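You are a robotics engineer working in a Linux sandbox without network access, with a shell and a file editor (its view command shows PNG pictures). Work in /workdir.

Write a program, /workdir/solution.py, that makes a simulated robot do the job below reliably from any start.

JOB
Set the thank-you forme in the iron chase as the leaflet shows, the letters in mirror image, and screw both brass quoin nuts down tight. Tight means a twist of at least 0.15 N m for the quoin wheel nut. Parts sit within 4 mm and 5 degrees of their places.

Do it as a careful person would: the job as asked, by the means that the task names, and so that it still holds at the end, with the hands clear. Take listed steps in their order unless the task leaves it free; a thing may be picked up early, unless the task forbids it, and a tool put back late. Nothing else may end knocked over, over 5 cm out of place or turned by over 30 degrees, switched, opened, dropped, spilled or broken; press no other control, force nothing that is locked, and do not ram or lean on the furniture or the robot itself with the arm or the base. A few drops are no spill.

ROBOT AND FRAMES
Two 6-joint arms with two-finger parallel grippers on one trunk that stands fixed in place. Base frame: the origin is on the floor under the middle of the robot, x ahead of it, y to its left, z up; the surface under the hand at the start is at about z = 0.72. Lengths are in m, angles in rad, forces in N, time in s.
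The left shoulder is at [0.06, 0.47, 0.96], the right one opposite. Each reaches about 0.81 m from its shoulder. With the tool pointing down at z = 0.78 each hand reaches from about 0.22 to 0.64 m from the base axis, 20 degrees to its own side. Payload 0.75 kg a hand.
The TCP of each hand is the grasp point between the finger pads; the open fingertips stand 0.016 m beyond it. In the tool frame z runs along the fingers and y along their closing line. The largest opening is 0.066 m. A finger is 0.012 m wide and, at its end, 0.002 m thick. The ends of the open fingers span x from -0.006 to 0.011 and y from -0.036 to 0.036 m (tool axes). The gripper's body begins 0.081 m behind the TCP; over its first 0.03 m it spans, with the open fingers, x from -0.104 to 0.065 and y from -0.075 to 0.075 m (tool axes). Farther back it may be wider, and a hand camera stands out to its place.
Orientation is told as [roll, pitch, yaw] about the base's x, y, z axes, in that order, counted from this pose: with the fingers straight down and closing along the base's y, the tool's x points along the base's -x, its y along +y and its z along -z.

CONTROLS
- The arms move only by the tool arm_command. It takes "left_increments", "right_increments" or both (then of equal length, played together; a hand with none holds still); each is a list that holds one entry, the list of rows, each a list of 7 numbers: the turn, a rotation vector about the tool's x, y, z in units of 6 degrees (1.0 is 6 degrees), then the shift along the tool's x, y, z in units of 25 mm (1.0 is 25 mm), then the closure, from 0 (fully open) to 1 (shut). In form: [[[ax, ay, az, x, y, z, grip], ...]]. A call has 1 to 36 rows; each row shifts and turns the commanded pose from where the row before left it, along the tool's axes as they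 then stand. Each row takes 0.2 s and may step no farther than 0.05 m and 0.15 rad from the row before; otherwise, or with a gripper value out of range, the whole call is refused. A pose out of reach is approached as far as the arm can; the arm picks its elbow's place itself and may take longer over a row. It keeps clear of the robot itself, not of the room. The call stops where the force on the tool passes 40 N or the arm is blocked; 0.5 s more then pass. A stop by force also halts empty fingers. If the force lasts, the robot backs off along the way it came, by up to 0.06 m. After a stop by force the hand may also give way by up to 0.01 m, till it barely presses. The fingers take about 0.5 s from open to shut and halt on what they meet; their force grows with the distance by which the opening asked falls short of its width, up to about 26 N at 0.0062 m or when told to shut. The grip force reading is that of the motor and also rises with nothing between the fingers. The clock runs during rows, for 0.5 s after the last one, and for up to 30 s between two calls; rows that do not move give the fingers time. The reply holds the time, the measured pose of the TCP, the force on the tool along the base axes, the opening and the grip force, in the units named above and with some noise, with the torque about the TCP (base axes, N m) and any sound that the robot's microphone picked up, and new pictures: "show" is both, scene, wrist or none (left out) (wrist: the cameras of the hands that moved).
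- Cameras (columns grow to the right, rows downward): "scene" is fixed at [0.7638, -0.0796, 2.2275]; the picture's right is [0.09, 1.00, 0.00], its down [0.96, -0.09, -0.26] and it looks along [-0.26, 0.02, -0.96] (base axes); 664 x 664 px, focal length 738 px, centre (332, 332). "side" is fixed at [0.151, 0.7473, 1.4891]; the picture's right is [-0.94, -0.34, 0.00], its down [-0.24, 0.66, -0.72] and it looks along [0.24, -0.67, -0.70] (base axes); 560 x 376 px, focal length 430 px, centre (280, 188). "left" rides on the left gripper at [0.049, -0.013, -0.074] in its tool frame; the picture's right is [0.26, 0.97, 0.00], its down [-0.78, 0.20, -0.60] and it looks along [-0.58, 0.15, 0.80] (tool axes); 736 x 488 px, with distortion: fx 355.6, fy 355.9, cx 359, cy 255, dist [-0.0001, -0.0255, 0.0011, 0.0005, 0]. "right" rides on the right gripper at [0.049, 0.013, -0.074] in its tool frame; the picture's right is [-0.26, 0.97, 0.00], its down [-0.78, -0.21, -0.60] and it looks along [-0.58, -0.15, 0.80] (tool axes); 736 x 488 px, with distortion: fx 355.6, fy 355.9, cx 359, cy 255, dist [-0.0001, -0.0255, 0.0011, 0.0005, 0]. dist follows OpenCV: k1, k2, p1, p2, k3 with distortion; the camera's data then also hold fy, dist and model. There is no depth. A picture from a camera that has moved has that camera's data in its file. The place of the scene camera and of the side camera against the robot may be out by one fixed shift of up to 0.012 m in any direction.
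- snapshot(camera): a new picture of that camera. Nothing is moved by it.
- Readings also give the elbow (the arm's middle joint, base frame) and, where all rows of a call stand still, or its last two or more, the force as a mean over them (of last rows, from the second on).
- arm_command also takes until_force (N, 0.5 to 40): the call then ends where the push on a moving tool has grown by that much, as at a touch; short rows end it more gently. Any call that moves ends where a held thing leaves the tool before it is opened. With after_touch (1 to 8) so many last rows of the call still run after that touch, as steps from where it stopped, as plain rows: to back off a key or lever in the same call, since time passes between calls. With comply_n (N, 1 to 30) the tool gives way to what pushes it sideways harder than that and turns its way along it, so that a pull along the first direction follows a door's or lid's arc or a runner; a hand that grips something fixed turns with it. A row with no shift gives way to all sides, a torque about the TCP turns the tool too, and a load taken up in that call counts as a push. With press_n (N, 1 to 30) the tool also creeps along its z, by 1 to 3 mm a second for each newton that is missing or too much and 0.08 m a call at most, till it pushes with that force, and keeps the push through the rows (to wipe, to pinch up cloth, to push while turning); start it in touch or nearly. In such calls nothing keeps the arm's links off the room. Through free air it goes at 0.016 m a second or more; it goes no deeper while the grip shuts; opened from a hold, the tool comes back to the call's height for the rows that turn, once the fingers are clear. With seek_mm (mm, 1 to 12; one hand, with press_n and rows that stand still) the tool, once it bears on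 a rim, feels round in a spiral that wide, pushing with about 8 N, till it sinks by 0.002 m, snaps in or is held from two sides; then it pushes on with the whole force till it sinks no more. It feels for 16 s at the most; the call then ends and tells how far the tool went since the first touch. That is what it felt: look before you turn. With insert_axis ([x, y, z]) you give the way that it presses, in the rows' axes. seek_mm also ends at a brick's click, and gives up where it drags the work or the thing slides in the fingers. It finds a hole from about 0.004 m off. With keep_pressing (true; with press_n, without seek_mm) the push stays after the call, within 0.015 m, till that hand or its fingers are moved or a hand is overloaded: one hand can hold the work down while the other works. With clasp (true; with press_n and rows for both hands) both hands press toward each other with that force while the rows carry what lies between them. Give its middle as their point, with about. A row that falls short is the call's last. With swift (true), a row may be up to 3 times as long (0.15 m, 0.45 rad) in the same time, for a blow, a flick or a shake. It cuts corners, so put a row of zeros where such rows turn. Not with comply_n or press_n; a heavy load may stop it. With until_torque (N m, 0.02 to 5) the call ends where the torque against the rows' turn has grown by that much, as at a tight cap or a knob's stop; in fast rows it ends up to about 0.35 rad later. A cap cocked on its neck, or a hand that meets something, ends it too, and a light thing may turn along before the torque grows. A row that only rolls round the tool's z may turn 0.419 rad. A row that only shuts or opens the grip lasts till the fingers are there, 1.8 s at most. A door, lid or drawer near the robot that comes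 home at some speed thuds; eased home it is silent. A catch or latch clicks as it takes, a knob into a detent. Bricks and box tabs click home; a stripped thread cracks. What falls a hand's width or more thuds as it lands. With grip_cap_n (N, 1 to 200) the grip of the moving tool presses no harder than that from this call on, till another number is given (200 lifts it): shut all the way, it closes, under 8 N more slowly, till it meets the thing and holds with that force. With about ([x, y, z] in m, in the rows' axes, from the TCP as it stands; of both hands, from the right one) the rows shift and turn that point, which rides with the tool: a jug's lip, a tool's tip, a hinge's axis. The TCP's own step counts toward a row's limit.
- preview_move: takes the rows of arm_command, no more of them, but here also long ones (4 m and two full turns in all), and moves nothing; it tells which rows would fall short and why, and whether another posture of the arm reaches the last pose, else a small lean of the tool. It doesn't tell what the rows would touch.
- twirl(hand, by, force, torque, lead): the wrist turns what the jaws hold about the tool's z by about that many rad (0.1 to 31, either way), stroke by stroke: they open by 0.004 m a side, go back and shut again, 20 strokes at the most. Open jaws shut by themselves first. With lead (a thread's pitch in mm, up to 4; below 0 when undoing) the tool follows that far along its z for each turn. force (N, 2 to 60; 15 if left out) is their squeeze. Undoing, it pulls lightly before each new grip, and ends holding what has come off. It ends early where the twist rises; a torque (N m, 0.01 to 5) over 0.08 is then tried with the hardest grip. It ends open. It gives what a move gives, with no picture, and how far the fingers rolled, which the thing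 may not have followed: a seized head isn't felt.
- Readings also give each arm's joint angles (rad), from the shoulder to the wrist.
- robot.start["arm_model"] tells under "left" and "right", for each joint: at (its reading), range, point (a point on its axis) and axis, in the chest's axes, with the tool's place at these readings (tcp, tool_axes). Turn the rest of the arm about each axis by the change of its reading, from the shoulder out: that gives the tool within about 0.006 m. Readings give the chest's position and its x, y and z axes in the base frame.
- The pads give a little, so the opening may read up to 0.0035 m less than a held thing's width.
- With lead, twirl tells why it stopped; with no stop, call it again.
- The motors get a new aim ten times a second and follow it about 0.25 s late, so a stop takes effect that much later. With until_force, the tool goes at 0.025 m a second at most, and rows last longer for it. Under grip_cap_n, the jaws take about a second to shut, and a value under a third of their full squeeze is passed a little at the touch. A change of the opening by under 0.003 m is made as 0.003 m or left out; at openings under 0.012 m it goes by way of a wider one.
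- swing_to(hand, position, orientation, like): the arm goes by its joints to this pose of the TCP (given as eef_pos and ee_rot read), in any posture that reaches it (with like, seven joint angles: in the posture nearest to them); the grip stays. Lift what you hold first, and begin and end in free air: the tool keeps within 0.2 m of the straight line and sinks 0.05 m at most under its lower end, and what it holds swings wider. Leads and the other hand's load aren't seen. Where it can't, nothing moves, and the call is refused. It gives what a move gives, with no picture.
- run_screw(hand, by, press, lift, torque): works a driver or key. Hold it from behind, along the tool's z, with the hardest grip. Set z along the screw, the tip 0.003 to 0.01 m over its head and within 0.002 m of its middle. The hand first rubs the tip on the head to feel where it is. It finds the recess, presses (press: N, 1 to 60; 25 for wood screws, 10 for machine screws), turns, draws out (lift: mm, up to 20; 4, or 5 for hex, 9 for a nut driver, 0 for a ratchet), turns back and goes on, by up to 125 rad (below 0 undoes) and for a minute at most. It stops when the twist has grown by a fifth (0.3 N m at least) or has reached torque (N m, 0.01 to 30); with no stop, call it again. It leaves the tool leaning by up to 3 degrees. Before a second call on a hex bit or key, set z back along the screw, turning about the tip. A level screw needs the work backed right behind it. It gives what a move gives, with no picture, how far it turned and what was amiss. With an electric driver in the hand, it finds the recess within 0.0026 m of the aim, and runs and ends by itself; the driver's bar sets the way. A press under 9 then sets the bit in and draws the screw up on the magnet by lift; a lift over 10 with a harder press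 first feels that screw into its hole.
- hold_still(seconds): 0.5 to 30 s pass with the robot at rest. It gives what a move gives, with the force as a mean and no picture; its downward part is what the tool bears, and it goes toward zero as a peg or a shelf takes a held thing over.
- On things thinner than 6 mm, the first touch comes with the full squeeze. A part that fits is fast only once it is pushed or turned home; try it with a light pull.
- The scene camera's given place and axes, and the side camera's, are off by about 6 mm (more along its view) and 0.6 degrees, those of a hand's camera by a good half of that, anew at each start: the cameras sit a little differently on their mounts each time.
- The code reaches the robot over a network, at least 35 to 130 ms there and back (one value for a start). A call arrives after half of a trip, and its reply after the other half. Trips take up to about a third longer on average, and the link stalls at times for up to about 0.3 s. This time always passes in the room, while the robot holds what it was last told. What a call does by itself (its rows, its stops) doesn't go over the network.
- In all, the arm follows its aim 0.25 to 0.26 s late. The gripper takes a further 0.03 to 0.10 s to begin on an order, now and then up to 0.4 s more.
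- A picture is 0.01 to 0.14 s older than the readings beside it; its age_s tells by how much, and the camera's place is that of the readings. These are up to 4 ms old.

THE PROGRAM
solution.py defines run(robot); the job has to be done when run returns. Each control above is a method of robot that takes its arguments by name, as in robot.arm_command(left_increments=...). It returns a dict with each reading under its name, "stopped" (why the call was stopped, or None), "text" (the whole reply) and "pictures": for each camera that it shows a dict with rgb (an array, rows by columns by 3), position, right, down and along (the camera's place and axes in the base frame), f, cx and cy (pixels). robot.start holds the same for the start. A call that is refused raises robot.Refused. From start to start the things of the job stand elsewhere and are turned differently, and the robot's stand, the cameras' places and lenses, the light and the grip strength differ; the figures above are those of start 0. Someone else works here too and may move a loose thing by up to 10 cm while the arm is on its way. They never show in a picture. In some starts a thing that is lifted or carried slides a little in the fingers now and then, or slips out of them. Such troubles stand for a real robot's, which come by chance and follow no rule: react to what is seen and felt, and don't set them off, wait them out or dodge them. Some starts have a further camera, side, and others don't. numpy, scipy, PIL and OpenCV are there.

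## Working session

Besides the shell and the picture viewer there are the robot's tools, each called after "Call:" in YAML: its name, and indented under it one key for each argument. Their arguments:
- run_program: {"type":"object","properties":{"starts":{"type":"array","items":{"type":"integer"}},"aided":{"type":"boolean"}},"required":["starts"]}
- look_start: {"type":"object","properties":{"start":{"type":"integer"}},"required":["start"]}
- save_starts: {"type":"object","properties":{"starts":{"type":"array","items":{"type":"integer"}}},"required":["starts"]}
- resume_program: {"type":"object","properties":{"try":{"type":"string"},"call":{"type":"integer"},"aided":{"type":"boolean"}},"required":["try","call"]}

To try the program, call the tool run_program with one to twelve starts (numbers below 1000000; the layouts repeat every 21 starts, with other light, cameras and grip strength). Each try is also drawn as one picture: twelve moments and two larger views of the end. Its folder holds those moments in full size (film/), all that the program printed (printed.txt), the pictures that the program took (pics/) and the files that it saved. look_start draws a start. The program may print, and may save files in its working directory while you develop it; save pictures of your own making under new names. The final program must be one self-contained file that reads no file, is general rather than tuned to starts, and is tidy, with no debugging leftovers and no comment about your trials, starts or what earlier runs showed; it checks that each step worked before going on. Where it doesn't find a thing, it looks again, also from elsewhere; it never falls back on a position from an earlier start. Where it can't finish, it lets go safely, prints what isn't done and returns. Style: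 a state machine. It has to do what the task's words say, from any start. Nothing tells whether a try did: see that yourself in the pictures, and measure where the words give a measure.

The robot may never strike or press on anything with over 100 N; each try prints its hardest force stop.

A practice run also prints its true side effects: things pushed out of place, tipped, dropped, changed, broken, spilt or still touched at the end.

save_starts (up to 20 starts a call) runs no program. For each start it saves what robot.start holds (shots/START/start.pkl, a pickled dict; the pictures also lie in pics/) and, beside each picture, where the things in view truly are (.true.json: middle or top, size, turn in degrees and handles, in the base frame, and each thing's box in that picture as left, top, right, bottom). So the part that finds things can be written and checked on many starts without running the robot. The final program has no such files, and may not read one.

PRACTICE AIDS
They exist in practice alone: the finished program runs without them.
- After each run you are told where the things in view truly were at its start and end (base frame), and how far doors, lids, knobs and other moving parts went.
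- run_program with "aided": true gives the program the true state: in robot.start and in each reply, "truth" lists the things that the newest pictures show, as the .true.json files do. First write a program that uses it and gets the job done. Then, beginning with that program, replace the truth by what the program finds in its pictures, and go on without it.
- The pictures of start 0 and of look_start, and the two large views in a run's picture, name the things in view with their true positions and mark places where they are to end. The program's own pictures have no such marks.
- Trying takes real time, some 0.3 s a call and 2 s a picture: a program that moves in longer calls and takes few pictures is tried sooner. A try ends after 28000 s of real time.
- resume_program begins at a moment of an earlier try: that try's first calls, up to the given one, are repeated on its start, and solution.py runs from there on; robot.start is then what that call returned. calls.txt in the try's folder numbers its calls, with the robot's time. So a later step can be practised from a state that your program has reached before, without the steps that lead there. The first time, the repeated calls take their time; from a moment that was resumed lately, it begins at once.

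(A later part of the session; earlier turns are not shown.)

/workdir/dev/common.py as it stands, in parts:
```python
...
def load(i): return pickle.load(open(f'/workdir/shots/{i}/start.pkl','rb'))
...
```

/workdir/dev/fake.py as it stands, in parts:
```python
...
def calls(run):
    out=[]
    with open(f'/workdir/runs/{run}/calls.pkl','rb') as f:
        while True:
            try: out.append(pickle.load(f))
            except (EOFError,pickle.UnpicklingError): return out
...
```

```bash
cd /workdir; cat src/60_parts.py src/62_tracking.py src/65_leaflet.py; cat dev/hook.py dev/lg.py dev/ed.py dev/resume.py
```

```text
# --------------------------------------------------------------- the parts

def mirrored(half):
    return np.r_[half, np.multiply(half, [-1, 1])[::-1]]


def half_turned(half):
    return np.r_[half, np.negative(half)]


def quartered(quarter):
    return mirrored(np.r_[quarter, np.multiply(quarter, [1, -1])[::-1]])


# For each block its width, then its face's outline and holes as seen from above: (right, up), clockwise.
GLYPHS = {
    "T": (25, mirrored([(10.5, 18.7), (10.5, 12.3), (3.2, 12.3), (3.2, -18.7)])),
    "H": (30, quartered([(6.6, 3.2), (6.6, 18.7), (12.9, 18.7)])),
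    "A": (32, mirrored([(3.5, 18.6), (14.1, -18.6), (7.3, -18.6), (4.7, -10.3)]), mirrored([(0, 6.5), (3.1, -4.9)])),
    "N": (30, half_turned([(-13.2, 18.5), (-7, 18.5), (-7, -6.6), (6.4, 18.5), (13.2, 18.5)])),
    "K": (27, [(-11.5, 18.6), (-4.8, 18.6), (5.3, 3), (5.3, 18.6), (11.5, 18.6), (11.5, -18.6), (5.3, -18.6), (5.3, -3), (1.9, -3),
               (-4.8, -18.6), (-11.5, -18.6), (-2.3, 3.5)]),
    "Y": (28, mirrored([(0, 6.3), (5.2, 18.7), (12.1, 18.7), (3.2, -2.8), (3.2, -18.7)])),
    "O": (31, quartered([(0, 18.6), (6.9, 16.8), (12.3, 11.2), (14, 0)]),
          quartered([(0, 12.3), (3.7, 11.2), (6.8, 8.1), (7.5, 0)])),
    "U": (29, mirrored([(0, -12.2), (3.3, -11.3), (5.5, -8.8), (6.3, -5.7), (6.3, 18.7), (12.6, 18.7), (12.6, -6.3), (10.8, -12.3),
                        (6.4, -16.8), (0, -18.6)])),
    "heart": (28, mirrored([(0, 7), (2.7, 9.2), (5.8, 10), (9.4, 9), (11.7, 6.1), (12.1, 2.7), (11, -0.1),
                            (0, -12.9)])),
    "E": (24, [(-10, 18.5), (10, 18.5), (10, -18.5), (-10, -18.5), (-10, -12.2), (3.7, -12.2), (3.7, -3.1), (-8, -3.1),
               (-8, 3.1), (3.7, 3.1), (3.7, 12.2), (-10, 12.2)]),
    "L": (23, [(3.1, 18.6), (9.2, 18.6), (9.2, -18.6), (-9.2, -18.6), (-9.2, -12.5), (3.1, -12.5)]),
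}
STENCIL_STEP = 0.5
QUOIN_HOLE = 9.4
NUT_HOLE = 8.4


def stencil_of(*layers):
    """A picture (rows along x) of polygons, each painted with its value over the ones before."""
    half = int(max(length(np.array(polygon)).max() for polygon, _ in layers) / STENCIL_STEP) + 4
    image = np.zeros((2 * half + 1, 2 * half + 1), np.float32)
    for polygon, value in layers:
        cv2.fillPoly(image, [np.round((polygon[:, ::-1] / STENCIL_STEP + half) * 16).astype(np.int32)], value, shift=4)
    return image


class Kind:
    """A kind of part: its size and edges, and a stencil that is 1 where it has its tint and -1 where it has not.

    A tint is the logarithm of red over green and of green over blue, less the table's; without one, dark counts.
    """

    def __init__(self, name, size, period, rims, tint, stencil, stencil_z, body=()):
        self.name, self.size, self.period, self.rims, self.body = name, size, period, rims, list(body)
        self.tint, self.stencil, self.stencil_z = tint, stencil, stencil_z
        stride = max(2, len(stencil) // 60)
        inner = np.abs(cv2.blur(stencil, (3, 3))) > 0.99
        rows, columns = (axis * stride for axis in np.nonzero(inner[::stride, ::stride]))
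        self.spots = np.c_[(np.c_[rows, columns] - len(stencil) // 2) * STENCIL_STEP, np.full(len(rows), stencil_z)]
        self.tinted = stencil[rows, columns] > 0

    def shape(self, eye, whole=False):
        """The edges that show from the eye; whole, also those that need a bare background."""
        outlines = [outline.silhouette(eye, depth) for outline, depth in self.rims + self.body * whole]
        return sum(outlines[1:], outlines[0])

    def kernel(self, yaw, step):
        """The stencil, turned and coarsened, with weights that sum to 1 on the tint and to -1 off it."""
        middle, half = len(self.stencil) // 2, int(len(self.stencil) * STENCIL_STEP / step / 2) + 1
        warp = cv2.getRotationMatrix2D((middle, middle), np.degrees(yaw), STENCIL_STEP / step) + [0, 0, half - middle]
        kernel = cv2.warpAffine(cv2.blur(self.stencil, (3, 3)), warp, (2 * half + 1, 2 * half + 1))
        on, off = np.maximum(kernel, 0), np.maximum(-kernel, 0)
        return on / on.sum() - off / off.sum()


def block_kind(name, width, face, *holes):
    face, *holes = (np.array(polygon, float)[::-1, ::-1] * [1, -1] for polygon in (face, *holes))
    rims = [(rim(polygon, 23, 2, GREEN), 3) for polygon in [face] + [hole[::-1] for hole in holes]]
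    stencil = stencil_of((rectangle(42, width), 1), (face, -1), *((hole, 1) for hole in holes))
    return Kind(name, (42, width, 23), np.pi if name in "HNO" else 2 * np.pi, rims, (0.235, 0.39), stencil, 22,
                [(rim(rectangle(42, width), 20, 2, -YELLOW), 20)])


def bar_kind(name, long, wide, tint, contrast):
    stencil = stencil_of((rectangle(long + 24, wide + 24), -1), (rectangle(long + 8, wide + 8), 0),
                         (rectangle(long, wide), 1))
    return Kind(name, (long, wide, 14), np.pi, [(rim(rectangle(long, wide), 14, 3, -contrast), 14)], tint, stencil, 7)


BLOCKS = {name: block_kind(name, *glyph) for name, glyph in GLYPHS.items()}
WIDE = bar_kind("wide furniture", 144, 27, (0.145, 0.27), YELLOW)
NARROW = bar_kind("narrow furniture", 150, 16, (0.23, 0.14), RED)
REGLET = bar_kind("reglet", 144, 12, (0.8, 0.05), RED)
QUOIN = Kind("quoin", (176, 26, 14), np.pi,
             [(rim(rectangle(176, 26), 14, 3, BRIGHT, True), 0), (rim(circle(QUOIN_HOLE, 24), 14, 2, BRIGHT), 0)], None,
             stencil_of((circle(24, 16), -1), (circle(13, 16), 0), (circle(8, 16), 1)), 14)
NUT = Kind("nut", (24, 24, 8), 0,
           [(rim(circle(23.6, 32), 8, 3, -YELLOW), 8), (rim(circle(NUT_HOLE, 16), 8, 2, YELLOW), 0)], (0.18, 0.6),
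           stencil_of((circle(44, 16), -1), (circle(32, 16), 0), (circle(23, 16), 1), (circle(11, 16), -1)), 7)
KINDS = [*BLOCKS.values(), WIDE, NARROW, REGLET, QUOIN, NUT]


@dataclass(eq=False)
class Thing:
    kind: Kind
    pose: np.ndarray
    score: float = 0.0

    @property
    def box(self):
        return Box(self.pose, self.kind.size)

    def overlaps(self, other):
        """Whether the two cannot both be where they are taken to be."""
        def reaches(one, two):
            spine = np.outer(np.linspace(-0.5, 0.5, 21), [one.kind.size[0] - one.kind.size[1], 0, 0]) + [0, 0, 4]
            return two.box.distance(moved(one.pose, spine)).min() < one.kind.size[1] / 4
        return reaches(self, other) or reaches(other, self)


class Spotter:
    """Finds the parts that lie on the table or on the chase's bed in one view."""
    STEP = 2.0

    def __init__(self, view, blockers, bed):
        self.view, self.blockers, self.bed = view, blockers, bed
        x, y = np.meshgrid(np.arange(150, 820, 4 * self.STEP), np.arange(-760, 720, 4 * self.STEP), indexing="ij")
        points = np.stack([x, y, np.full_like(x, TABLE + 14)], -1)
        clear = self.clear(points.reshape(-1, 3)).reshape(x.shape)
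        middle = clear & (np.abs(y) < 490)
        self.table = np.median(np.log(view.colours(points[middle if middle.sum() > 40 else y == 0]) + 10), 0)
        left, top, wide, high = cv2.boundingRect(clear.astype(np.uint8))
        steps = np.moveaxis(np.mgrid[:4 * high + 1, :4 * wide + 1, :1], 0, -1)[:, :, 0]
        self.points = points[top, left] * [1, 1, 0] + self.STEP * steps
        self.open = self.clear(self.points.reshape(-1, 3) + [0, 0, TABLE + 14]).reshape(steps.shape[:2])
        self.maps = {}

    def clear(self, points):
        """Whether these points are in view, near enough and seen steeply enough."""
        way = self.view.eye - points
        return self.view.sees(points, self.blockers) & (length(way) < 450) & (way[:, 2] > 0.65 * length(way))

    def shades(self, points):
        """The tints (as complex numbers) and the lightness at these points."""
        red, green, blue = np.moveaxis(np.log(self.view.colours(points) + 10) - self.table, -1, 0)
        return red - green + 1j * (green - blue), green

    def tone(self, kind, points):
        """How far the colours at these points have the kind's tint, from 0 to 1; on a block, 0 is ink."""
        tints, lightness = self.shades(points)
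        dark = np.clip(-lightness / 0.8, 0, 1)
        if kind.tint is None:
            return dark
        ratio = tints / complex(*kind.tint)
        tinted = np.minimum(np.abs(ratio), 1) * np.exp(-(np.angle(ratio) / 0.4) ** 2)
        return 0.5 + (tinted - dark * (1 - tinted) ** 0.5) / 2 if kind.name in BLOCKS else tinted

    def candidates(self, kind):
        """Rough poses at which the kind's stencil fits."""
        if kind.tint not in self.maps:
            tone = self.tone(kind, self.points + [0, 0, TABLE + kind.stencil_z])
            unknown = 0.5 if kind.name in BLOCKS else 0.2
            self.maps[kind.tint] = np.where(self.open, tone, unknown).astype(np.float32)
        tone = self.maps[kind.tint]
        if (tone > 0.7).sum() < 4:
            return []
        yaws = [0.0] if kind in (QUOIN, NUT) else np.arange(0, kind.period - 0.01, np.pi / min(kind.size[0] // 2.3, 45))
        scores = np.array([cv2.filter2D(tone, -1, kind.kernel(yaw, self.STEP)) for yaw in yaws])
        best = scores.max(0)
        peaks = np.argwhere((best == ndimage.maximum_filter(best, 13)) & (best > 0.35))
        return [Thing(kind, level(*self.points[i, j, :2], TABLE, yaws[scores[:, i, j].argmax()]), best[i, j])
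                for i, j in peaks]

    def on_bare_table(self, thing):
        ring = moved(thing.pose, rim(rectangle(*np.add(thing.kind.size[:2], 16)), 0, 4, BRIGHT).points)
        tints, lightness = self.shades(ring[self.view.sees(ring, self.blockers + [thing.box])])
        return ((np.abs(tints) < 0.17) & (lightness > -0.9)).sum() / max(len(tints), 1)

    def check(self, rough):
        """The thing with its edges fitted and a score from 0 to 1 for how well it matches."""
        kind, pose = rough.kind, rough.pose
        if self.bed.distance(origin(pose)[None])[0] < 1:
            pose = raised(pose, BED - origin(pose)[2])
        if kind is QUOIN:
            poses = pose @ turn(2, span(np.pi / 2, 0.015))
            pose = poses[edge_scores(self.view, kind.rims[0][0], poses, 1.5).argmax()]
        spread = [3 if kind is QUOIN else kind.size[0] / 12, 3, 0, 0, 0, 0.08 if kind.period else 0]
        found = fit_pose([self.view], kind.shape, pose, spread, (7, 5, 4), self.blockers)
        thing, spots = Thing(kind, found.pose), moved(found.pose, kind.spots)
        clear, tone = self.clear(spots), self.tone(kind, spots)
        on, off = clear & kind.tinted, clear & ~kind.tinted
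        in_view = self.clear(moved(found.pose, kind.rims[0][0].points)).mean()
        if min(in_view, on.sum() / kind.tinted.sum()) > (0.55 if kind.size[0] > 100 else 0.85) and off.any():
            thing.score = ((tone[on].mean() - tone[off].mean()) * found.share * (0.6 + 0.4 * in_view)
                           * min(1, self.on_bare_table(thing) / 0.7))
        return thing

    def misses(self, thing):
        """Whether the thing's place is in full view and the thing is not there."""
        return self.clear(thing.box.surface(15)).all() and self.check(thing).score < 0.1

    def things(self, least=0.35):
        rough = [thing for kind in KINDS for thing in self.candidates(kind)]
        rough = [thing for thing in rough if not any(
            other.kind.tint == thing.kind.tint and other.score > thing.score + 0.12
            and length(origin(other.pose - thing.pose)) < 25 for other in rough)]
        kept = []
        for thing in sorted(map(self.check, rough), key=lambda thing: -thing.score):
            if thing.score > least and not any(thing.overlaps(other) for other in kept):
                kept.append(thing)
        return kept
def find_near(view, thing, reach, blockers):
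    """Fits a thing that lies within reach of its last known pose."""
    kind = thing.kind
    outline = visible_outline(view, kind.shape, thing.pose, blockers)
    swing = reach / kind.size[0] * 1.5 * bool(kind.period)
    x, y, yaw = grid(span(reach, 1.2), span(reach, 1.2), span(swing, 2.5 / kind.size[0]))
    poses = thing.pose @ level(x, y, 0, yaw)
    scores = -0.002 * (np.hypot(x, y) + np.abs(yaw) * kind.size[0] / 2)
    if len(outline.points):
        scores += edge_scores(view, outline, poses, 1.0)
    spread = [2, 2, 0.2, 0, 0, 3 / kind.size[0] * bool(kind.period)]
    return fit_pose([view], kind.shape, poses[scores.argmax()], spread, (7, 5, 4), blockers)


def find_in_hand(view, arm):
    """Fits the load: where it was, unless it fits better after a slide or a swing between the fingers."""
    tip, held = arm.pose @ shift(*TIP), shift(*-TIP) @ arm.in_hand
    near, far = (fit([view], lambda eye: arm.load.kind.shape(eye, whole=True), lambda values: [tip @ twist(values) @ held],
                     np.array([2, 0.7, 1.2, 0.015, 0.04, 0.02]), reaches) for reaches in ((5, 4, 4), (22, 15, 10, 7, 5, 4)))
    return far if far.matched > 1.1 * near.matched else near


def centred(in_hand, grip):
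    """A part's pose in the hand once the fingers have shut on it, which takes up any error across them."""
    error = untwist(in_hand @ grip)
    return twist(error * [1, 0, 1, 0, 1, 0]) @ inverse(grip)


def find_on_stud(view, seat):
    """Fits a nut that is somewhere on the stud over this seat."""
    return max((fit_pose([view], NUT.shape, raised(seat, height), [0.6, 0.6, 2, 0, 0, 0], (8, 5, 4))
                for height in (0, 3, 6, 9)), key=lambda found: found.matched)
# ------------------------------------------------------------- the leaflet

LEAFLET = (305.0, 420.0)
LEAFLET_LEAN = np.radians(30)
LEAFLET_FACE = turn(1, LEAFLET_LEAN - np.pi / 2)
TILTED_PANEL = np.array([(48, 42), (-36, 54), (-48, -45), (38, -66)])
PANELS = [TILTED_PANEL + middle for middle in ((202, 140), (198, 5), (198, -130), (57, 140), (74, 4))]
PANELS.append(rectangle(105, 122) + (72, -137))
LEAFLET_PRINT = sum((rim(panel, 0, 20, BRIGHT) for panel in PANELS[1:]), rim(PANELS[0], 0, 20, BRIGHT)).placed(LEAFLET_FACE)


def find_leaflet(view):
    """The pose of the middle of the leaflet's foot, by its six dark pictures, and how sure that is."""
    def best(poses, aside):
        scores = edge_scores(view, LEAFLET_PRINT, poses, aside)
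        return poses[scores.argmax()], scores.max()

    x, y = grid(700 + span(168, 12), span(480, 12))
    pose, _ = max((best(level(x, y, TABLE, yaw), 10) for yaw in span(0.56, 0.07)), key=lambda pair: pair[1])
    x, y, yaw = grid(span(14, 2), span(14, 2), span(0.07, 0.01))
    return best(pose @ level(x, y, 0, yaw), 4)


def leaflet_box(foot, width=LEAFLET[1] + 30):
    """The room that the leaflet and its stand take, with some to spare."""
    return Box(foot @ turn(1, LEAFLET_LEAN) @ shift(94, 0, -10), (200, width, LEAFLET[0] + 30))
import pickle, time, traceback, io, zlib, base64
np.set_printoptions(precision=1, suppress=True, linewidth=200)


class Recorder:
    """Development aid: keeps every reply so that a try can be replayed."""
    def __init__(self, robot):
        self.robot, self.start, self.Refused = robot, robot.start, robot.Refused
        self.file = open('calls.pkl', 'wb'); self.n = 0; self.truth = {}; self.last = robot.start
        self.keep('start', {}, robot.start)
    def keep(self, name, args, reply):
        r = dict(reply) if isinstance(reply, dict) else reply
        if isinstance(r, dict) and 'time_s' in r: self.last = reply
        if isinstance(r, dict) and name != 'start':
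            for l in r.get('text', '').split('\n'):
                if l and l != 'taken' and not l.startswith(('left', 'right', 'time', 'chest', 'truth', 'stops so far')): log('   >> #%d' % self.n, l[:200])
        if isinstance(r, dict) and r.get('pictures'):
            r['pictures'] = {k: dict(p, rgb=cv2.imencode('.png', p['rgb'])[1]) for k, p in r['pictures'].items()}
        pickle.dump((name, args, r), self.file); self.file.flush()
    def __getattr__(self, name):
        def call(**args):
            self.n += 1
            try: reply = getattr(self.robot, name)(**args)
            except self.Refused as e:
                self.keep(name, args, str(e)); raise
            self.keep(name, args, reply)
            return reply
        return call


def freeze(job, extra=None):
    class P(pickle.Pickler):
        def persistent_id(s, o):
            if o is job.robot: return 'robot'
            if isinstance(o, Kind): return o.name
            if isinstance(o, np.ndarray) and o.ndim == 3 and o.shape[0] > 300 and o.shape[2] == 3: return 'none'
            if isinstance(o, Calibration): return 'none'
            if isinstance(o, type) and globals().get(o.__name__) is o: return 'class ' + o.__name__
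    f = io.BytesIO(); P(f).dump(({k: v for k, v in vars(job).items() if not callable(v)}, extra)); return zlib.compress(f.getvalue())


def thaw(blob, robot):
    class U(pickle.Unpickler):
        def persistent_load(s, k):
            if k.startswith('class '): return globals()[k[6:]]
            return robot if k == 'robot' else None if k == 'none' else [x for x in KINDS if x.name == k][0]
    d, extra = U(io.BytesIO(zlib.decompress(blob))).load(); job = Job(robot); vars(job).update(d); return job, extra


LOG = None
def log(*a):
    if LOG: print(*a, file=LOG, flush=True)
def xyw(P): return '%.1f %.1f %.1f %.1fd' % (*origin(P), np.degrees(heading(P)))
def tilt_of(P): return round(float(np.degrees(np.arccos(min(1, abs(P[2, 2]))))))


def instrument(job):
    rb = job.robot; G = globals(); states = open('states.pkl', 'wb')
    def truth_of(thing):
        best = None
        for t in rb.last.get('truth') or []:
            c = np.array(t['centre']) * 1000; d = c - origin(thing @ shift(0, 0, 7))
            if best is None or length(d[:2]) < length(best[0][:2]): best = d, t
        return '' if best is None or length(best[0][:2]) > 15 else ' true-fit %s z%.1f %.1fd' % (best[0][:2], best[1]['foot_top_z'][0] * 1000 - origin(thing)[2], wrap(best[1]['yaw'] - np.degrees(heading(thing)), 90))
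    def wrapf(name, after):
        f = G[name]
        def g(*a, **k):
            r = f(*a, **k); after(r, *a, **k); return r
        G[name] = g
    wrapf('find_near', lambda r, v, t, *a: log('   #%d near' % rb.n, t.kind.name, 'sh %.2f n %d' % (r.share, r.matched), 'moved', untwist(inverse(t.pose) @ r.pose) * [1, 1, 1, 57, 57, 57], 'doubt', r.doubt[:3], truth_of(r.pose)))
    wrapf('find_in_hand', lambda r, v, a: log('   #%d in hand sh %.2f n %d' % (rb.n, r.share, r.matched), r.values * [1, 1, 1, 57, 57, 57], 'open %.1f' % a.opening, truth_of(r.pose)))
    wrapf('plan_transfer', lambda p, *a: log('   plan', p.arm.side, 'tilt', tilt_of(p.grip), 'tip', tip_of(p.grip), 'w', p.width, 'rock %d' % tilt_of(p.rock) * (tilt_of(p.rock) > 0), 'staged' if p.staged else 'gap %s' % origin(job.goal - p.target)[:2], xyw(p.target)))
    wrapf('plan_push', lambda p, room, arms, t, goal, axis, *a: log('   push axis', axis, 'gaps', gaps_to(room.chase, t, goal), *(['NONE'] if p is None else [p.arm.side, 'tilt', tilt_of(p.start), 'open', p.opening, 'stroke %.1f' % length(origin(p.end - p.start))])))
    def wrapm(cls, name, after, before=lambda *a, **k: None):
        f = getattr(cls, name)
        def g(*a, **k):
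            b = before(*a, **k); r = f(*a, **k); after(b, r, *a, **k); return r
        setattr(cls, name, g)
    wrapm(Arm, 'settle', lambda b, r, a, T, *x: log('     settle %.1f -> %.1f in %d' % (b[0], a.miss(T), rb.n - b[1])), lambda a, T, *x: (a.miss(T), rb.n))
    F = lambda a: np.array(a.reply[a.side + '_contact_force'])
    wrapm(Arm, 'follow', lambda b, r, a, T, *x, **k: k.get('free', True) or log('     #%d contact miss' % rb.n, tip_of(a.pose) - tip_of(T[-1]), 'F', F(a), 'tq %.2f' % a.torque, 'op %.1f' % a.opening, 'q3 %.2f' % a.joints[2]))
    wrapf('find_on_stud', lambda r, v, seat: log('   #%d on stud' % rb.n, origin(inverse(seat) @ r.pose), 'sh %.2f n %d' % (r.share, r.matched)))
    wrapf('plan_stroke', lambda r, *a: job.strokes or log('   stroke', r[0].side, len(r[1]), 'tilt', tilt_of(r[1][0])))
    wrapf('plan_delivery', lambda p, room, slot, old, aside: np.allclose(p.target, old.target) or log('   delivery', 'staged' if p.staged else 'gap %s' % origin(job.goal - p.target)[:2], xyw(p.target)))
    wrapm(Job, 'align', lambda b, r, j, v: log('     align', tip_of(j.arm.pose) - b), lambda j, v: tip_of(j.arm.pose))
    wrapm(Room, 'spot', lambda b, r, *a: log('   #%d spot' % rb.n, ' '.join('%s:%.2f' % (t.kind.name[:3], t.score) for t in r[1])))
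    step = job.step
    def logged(state):
        log('#%d t%.0f cpu%.0f %s %s' % (rb.n, rb.last['time_s'], time.process_time(), state.__name__, job.slot.kind.name if job.to_do else ''))
        pickle.dump((rb.n, state.__name__, freeze(job)), states); states.flush()
        return step(state)
    job.step = logged


def run(robot):
    global LOG
    LOG = open('log.txt', 'w'); robot = Recorder(robot); G = globals(); real = print
    G['print'] = lambda *a, **k: (real(*a, **k), k or real('!! #%d' % robot.n, *a, file=LOG, flush=True))
    if 'RESUME' in G:
        job, first = thaw(base64.b64decode(RESUME[1]), robot)[0], RESUME[0]
        if 'before' in G: before(job)
    else:
        job, first = Job(robot), 'prepare'
        if 'SLOTS' in G: job.to_do = [job.to_do[i] for i in SLOTS]
    instrument(job)
    try:
        state = getattr(job, first)
        while state: state = job.step(state)
        print('to do', len(job.to_do))
        pickle.dump((robot.n, 'end', freeze(job)), open('states.pkl', 'ab'))
        if 'after' in G: after(job)
    except Exception:
        traceback.print_exc(); log(traceback.format_exc())
"""lg.py RUN FROM TO [short]: the log between two call numbers, compact."""
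import re,sys
def show(run,a,b,short=False):
    n=0; out=[]
    for l in open(f'/workdir/runs/{run}/log.txt'):
        l=re.sub(r'\s+',' ',l.strip()); m=re.search(r'#(\d+)',l)
        if m: n=int(m.group(1))
        if not a<=n<=b or 'stops so far' in l or l.startswith('>>') and 'stopped' in l: continue
        if re.match(r'#\d+ t\d+',l):
            w=l.split()
            if w[3] in('choose','next_slot','carry','survey','search'): continue
            out.append('\n%s %s %s:'%(w[0],w[3],w[4][:5] if len(w)>4 else '')); continue
        if short and l.startswith(('align','settle')): continue
        if ' spot' in l[:12] and short: continue
        l=re.sub(r'^#\d+ ','',l).replace('contact miss ','').replace('[ ','[').replace(' ]',']'); l=re.sub(r' doubt \[.*?\]','',l)
        if short: l=re.sub(r' q3 [\d.]+| sh [\d.]+ n \d+| true-fit.*','',l)
        out.append(l[:150 if not l.startswith('!!') else 90]+' |')
    print(' '.join(out))
if __name__=='__main__': show(sys.argv[1],int(sys.argv[2]),int(sys.argv[3]),len(sys.argv)>4)
def sub(f,a,b):
    f='/workdir/'+f if '/' in f else '/workdir/src/'+f
    s=open(f).read(); assert s.count(a)==1,(f,a[:60],s.count(a)); open(f,'w').write(s.replace(a,b))
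def between(f,a,b,new):
    """Replaces from a up to (not including) b."""
    f='/workdir/'+f if '/' in f else '/workdir/src/'+f
    s=open(f).read(); assert s.count(a)==1,(f,a[:60],s.count(a)); i=s.index(a); j=s.index(b,i+1) if b else len(s); open(f,'w').write(s[:i]+new+s[j:])
"""resume.py RUN STATECALL [STATE] extra.py...: builds a solution that goes on from a recorded state."""
from replay import *
import build
T=Try(sys.argv[1]); rest=sys.argv[3:]; name=rest.pop(0) if rest and not rest[0].endswith('.py') else None
n=int(sys.argv[2]); x=[x for x in T.states if x[0]==n and name in (None,x[1])][0]
import base64
open('/workdir/solution.py','w').write(build.core()+'\n\n'+open('hook.py').read()+'\nRESUME = %r\n'%((x[1],base64.b64encode(x[2]).decode()),)+''.join('\n'+open(f).read() for f in rest)); print(x[1])
```

```bash
cd /workdir/dev; ls ../runs | tail -12; for s in 0 1 3 5 7 10 12 19; do echo "== $s"; awk '/^#[0-9]+ t/{on=($4=="seat_quoin")} on&&/contact miss|^!!/{print}' ../runs/016_start$s/log.txt | sed -e 's/ \+/ /g' -e 's/contact miss //' -e 's/ tq.*//' -e 's/seat_quoin: the quoin//' | tr '\n' '|' | cut -c1-900; echo; done
```

```text
013_start0
013_start10
014_start0
015_start0
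016_start0
016_start1
016_start10
016_start12
016_start19
016_start3
016_start5
016_start7
== 0
 #95 [-0.6 -1.5 -1.3] F [-5.3 -6.2 1.6]| #96 [0.3 0.5 0.8] F [-3. -4.4 1.8]| #115 [-0.1 -0.6 -0.4] F [-7.7 -5.4 1.4]| #116 [-0.8 -0.8 0.2] F [-3.2 -2.1 5.4]|

== 1
 #91 [-1. -1.5 -2.3] F [-2.3 -3.1 1.8]| #92 [-0.6 -1.7 -1.1] F [-8.4 -9.6 1.8]| #112 [ 1.3 0.3 -0.4] F [-11.2 -7.6 1.1]| #113 [-0.4 -0.7 -1.4] F [-0.2 0.1 2.7]|

== 3
 #102 [ 0.1 -0.2 -0.4] F [0.3 1.2 3. ]| #103 [-1.1 0.5 -1.5] F [-3.7 3.2 3.1]| #161 [-0.8 -0.5 -0.7] F [ 1.5 -1.1 0.7]| #162 [-0.4 0.3 -0.8] F [-8.4 10.9 2.7]|

== 5
 #113 [-0.3 0.1 -2.1] F [1.8 3.2 1.8]| #114 [-0. -0.1 0.1] F [-4.4 -5.7 6.9]| #135 [ 0.1 -0.2 -0.1] F [1.2 2.3 2. ]| #136 [-0.6 -0.5 -0.3] F [-0.9 -1.3 1.5]|

== 7
 #89 [-0.4 -1.1 6. ] F [ -6.3 -10.1 18.1]| #90 [-0.4 -1.2 7.5] F [ -8.2 -10.7 17.3]|!! #90  does not go over its stud| #114 [1. 1.1 4.2] F [ 0.7 0.5 10.2]| #115 [0.6 0.9 0.1] F [1.1 0.9 2.7]| #116 [-0.3 -0. 0.3] F [-1.7 -1.3 2.9]| #133 [1.1 0.5 7.8] F [-1.8 -2.2 14. ]| #134 [0.8 0.3 8.8] F [-13.2 -10.3 14.8]|!! #134  does not go over its stud| #157 [-0.6 -0.2 6.6] F [-4.1 -2.7 14. ]| #158 [-1.4 -0.1 -0.6] F [-2.5 -2.2 1.7]| #159 [-1.1 -0.3 2.6] F [-1.5 -0.3 11.4]| #160 [-0.6 0.1 4. ] F [-14.9 -10.8 11.3]|

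== 10
 #101 [0.2 0.4 0.1] F [ 0.6 -0.1 2.2]| #102 [0.3 0. 0.1] F [-1.5 -2.3 2.3]|

== 12
 #81 [-0.5 -0.4 -1.9] F [ -8.1 -10.7 1.6]| #82 [-0.3 -0.3 -1.9] F [ -8.7 -10.5 2.3]| #101 [-0.9 -1. -2.8] F [-8.6 -8.4 0.6]| #102 [-0.4 -0.3 -0.1] F [-6.5 -5. 3.4]|

== 19
 #86 [-0.1 0.7 5.6] F [-9.8 -9.7 12.4]| #87 [-0. 0.8 7. ] F [-13. -13.9 10.9]|!! #87  does not go over its stud| #110 [2. 2.5 7.3] F [-2.9 -4.4 6.9]| #111 [2.5 3. 8.8] F [ -9.5 -10.5 10.8]|!! #111  does not go over its stud| #136 [-0.6 -1.2 -1.3] F [ -9.4 -10.6 1.5]| #137 [-0.5 -1.4 0.5] F [ -8.8 -10.1 5.2]| #155 [-0.1 -0.4 -2. ] F [-4. -2.5 1.4]| #156 [-0.2 -0.7 -0.2] F [-8.3 -7.5 4.2]|
```

```bash
cd /workdir/dev; cat replay.py; cat > t40.py <<'E'
from replay import *
import pickle
for s in (0,1,5):
    f=open(f'/workdir/runs/016_start{s}/calls.pkl','rb'); prev=None
    while True:
        try: n,a,r=pickle.load(f)
        except EOFError: break
        if n=='swing_to' and isinstance(r,dict):
            h=a['hand']; print(s,h,'dt %.1f'%(r['time_s']-prev['time_s']),np.round((np.array(r[h+'_eef_pos'])-prev[h+'_eef_pos'])*1000,1), r['stopped'])
        if isinstance(r,dict) and 'time_s' in r and 'left_eef_pos' in r: prev=r
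E
python t40.py
```

```text
"""Helpers to look into a recorded try."""
from fake import *
import core,viz,io,zlib,sys
src=open('/workdir/dev/hook.py').read(); exec(src[:src.index('LOG = None')],core.__dict__)
np.set_printoptions(precision=1,suppress=True,linewidth=200)
class Try:
    def __init__(s,run):
        s.run=run; s.cs=calls(run); s.states=[]
        with open(f'/workdir/runs/{run}/states.pkl','rb') as f:
            while True:
                try: s.states.append(pickle.load(f))
                except EOFError: break
    def job(s,n,after=False):
        """The job as it entered the state in which call n was made (or the next state)."""
        k=max(i for i,x in enumerate(s.states) if x[0]<n)+after
        r=Holder(); r.start=unpack(s.cs[0][2]); r.Refused=Exception; return core.thaw(s.states[k][2],r)[0]
    def view(s,n,job=None):
        job=job or s.job(n); rep=unpack(s.cs[n][2]); side=list(rep['pictures'])[0]; a=[x for x in job.arms if x.side==side][0]
        a.read(rep); a.drift=np.eye(4); job.arm=a; return job,a.view_of(rep['pictures'][side])
    def blob(s,n,name=None):
        import base64
        x=[x for x in s.states if x[0]==n and name in (None,x[1])][-1]; return x[1],base64.b64encode(x[2]).decode()
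def edges_pic(v,shape,pose,blockers=(),reach=4,im=None,s=1):
    im=viz.pic(v,s) if im is None else im; o=visible_outline(v,shape,pose,blockers).placed(pose)
    if len(o.points):
        px,nr,ok=v.edges(o,reach); p=v.project(o.points); good=ok&(length(px-p)<1.4); viz.dots(im,p[good],(0,255,0),s,1); viz.dots(im,p[~good],(255,0,0),s,1)
    return im
0 left dt 0.9 [-0.5  0.8  0.4] None
0 right dt 0.8 [-0.1  0.2  0. ] None
0 left dt 0.8 [ 0.5 -0.2  0.5] None
0 right dt 0.8 [-0.2 -0.2  0.3] None
0 right dt 0.8 [-0.1 -0.1 -0.5] None
1 left dt 0.9 [-0.1  0.2  0. ] None
1 right dt 0.8 [0.4 0.2 0. ] None
1 right dt 0.9 [2.1 0.8 1.1] None
1 left dt 0.8 [-0.1  0.1  0.1] None
1 left dt 0.8 [-0.2 -0.3  1.4] None
1 left dt 0.9 [ 0.8 -0.6  0.6] None
1 right dt 0.9 [1.8 1.9 0.2] None
5 left dt 0.9 [-0.2  0.5  0. ] None
5 right dt 0.8 [-0.2  0.1  0. ] None
5 right dt 0.8 [0.1 0.5 0.3] None
5 right dt 0.8 [0.1 0.  0.2] None
5 left dt 0.9 [-0.6 -0.2  1.2] None
5 left dt 0.9 [-0.2 -0.1  1. ] None
5 left dt 0.8 [-0.3 -0.2  0.8] None
5 left dt 0.9 [-0.4 -0.4  0.4] None
```

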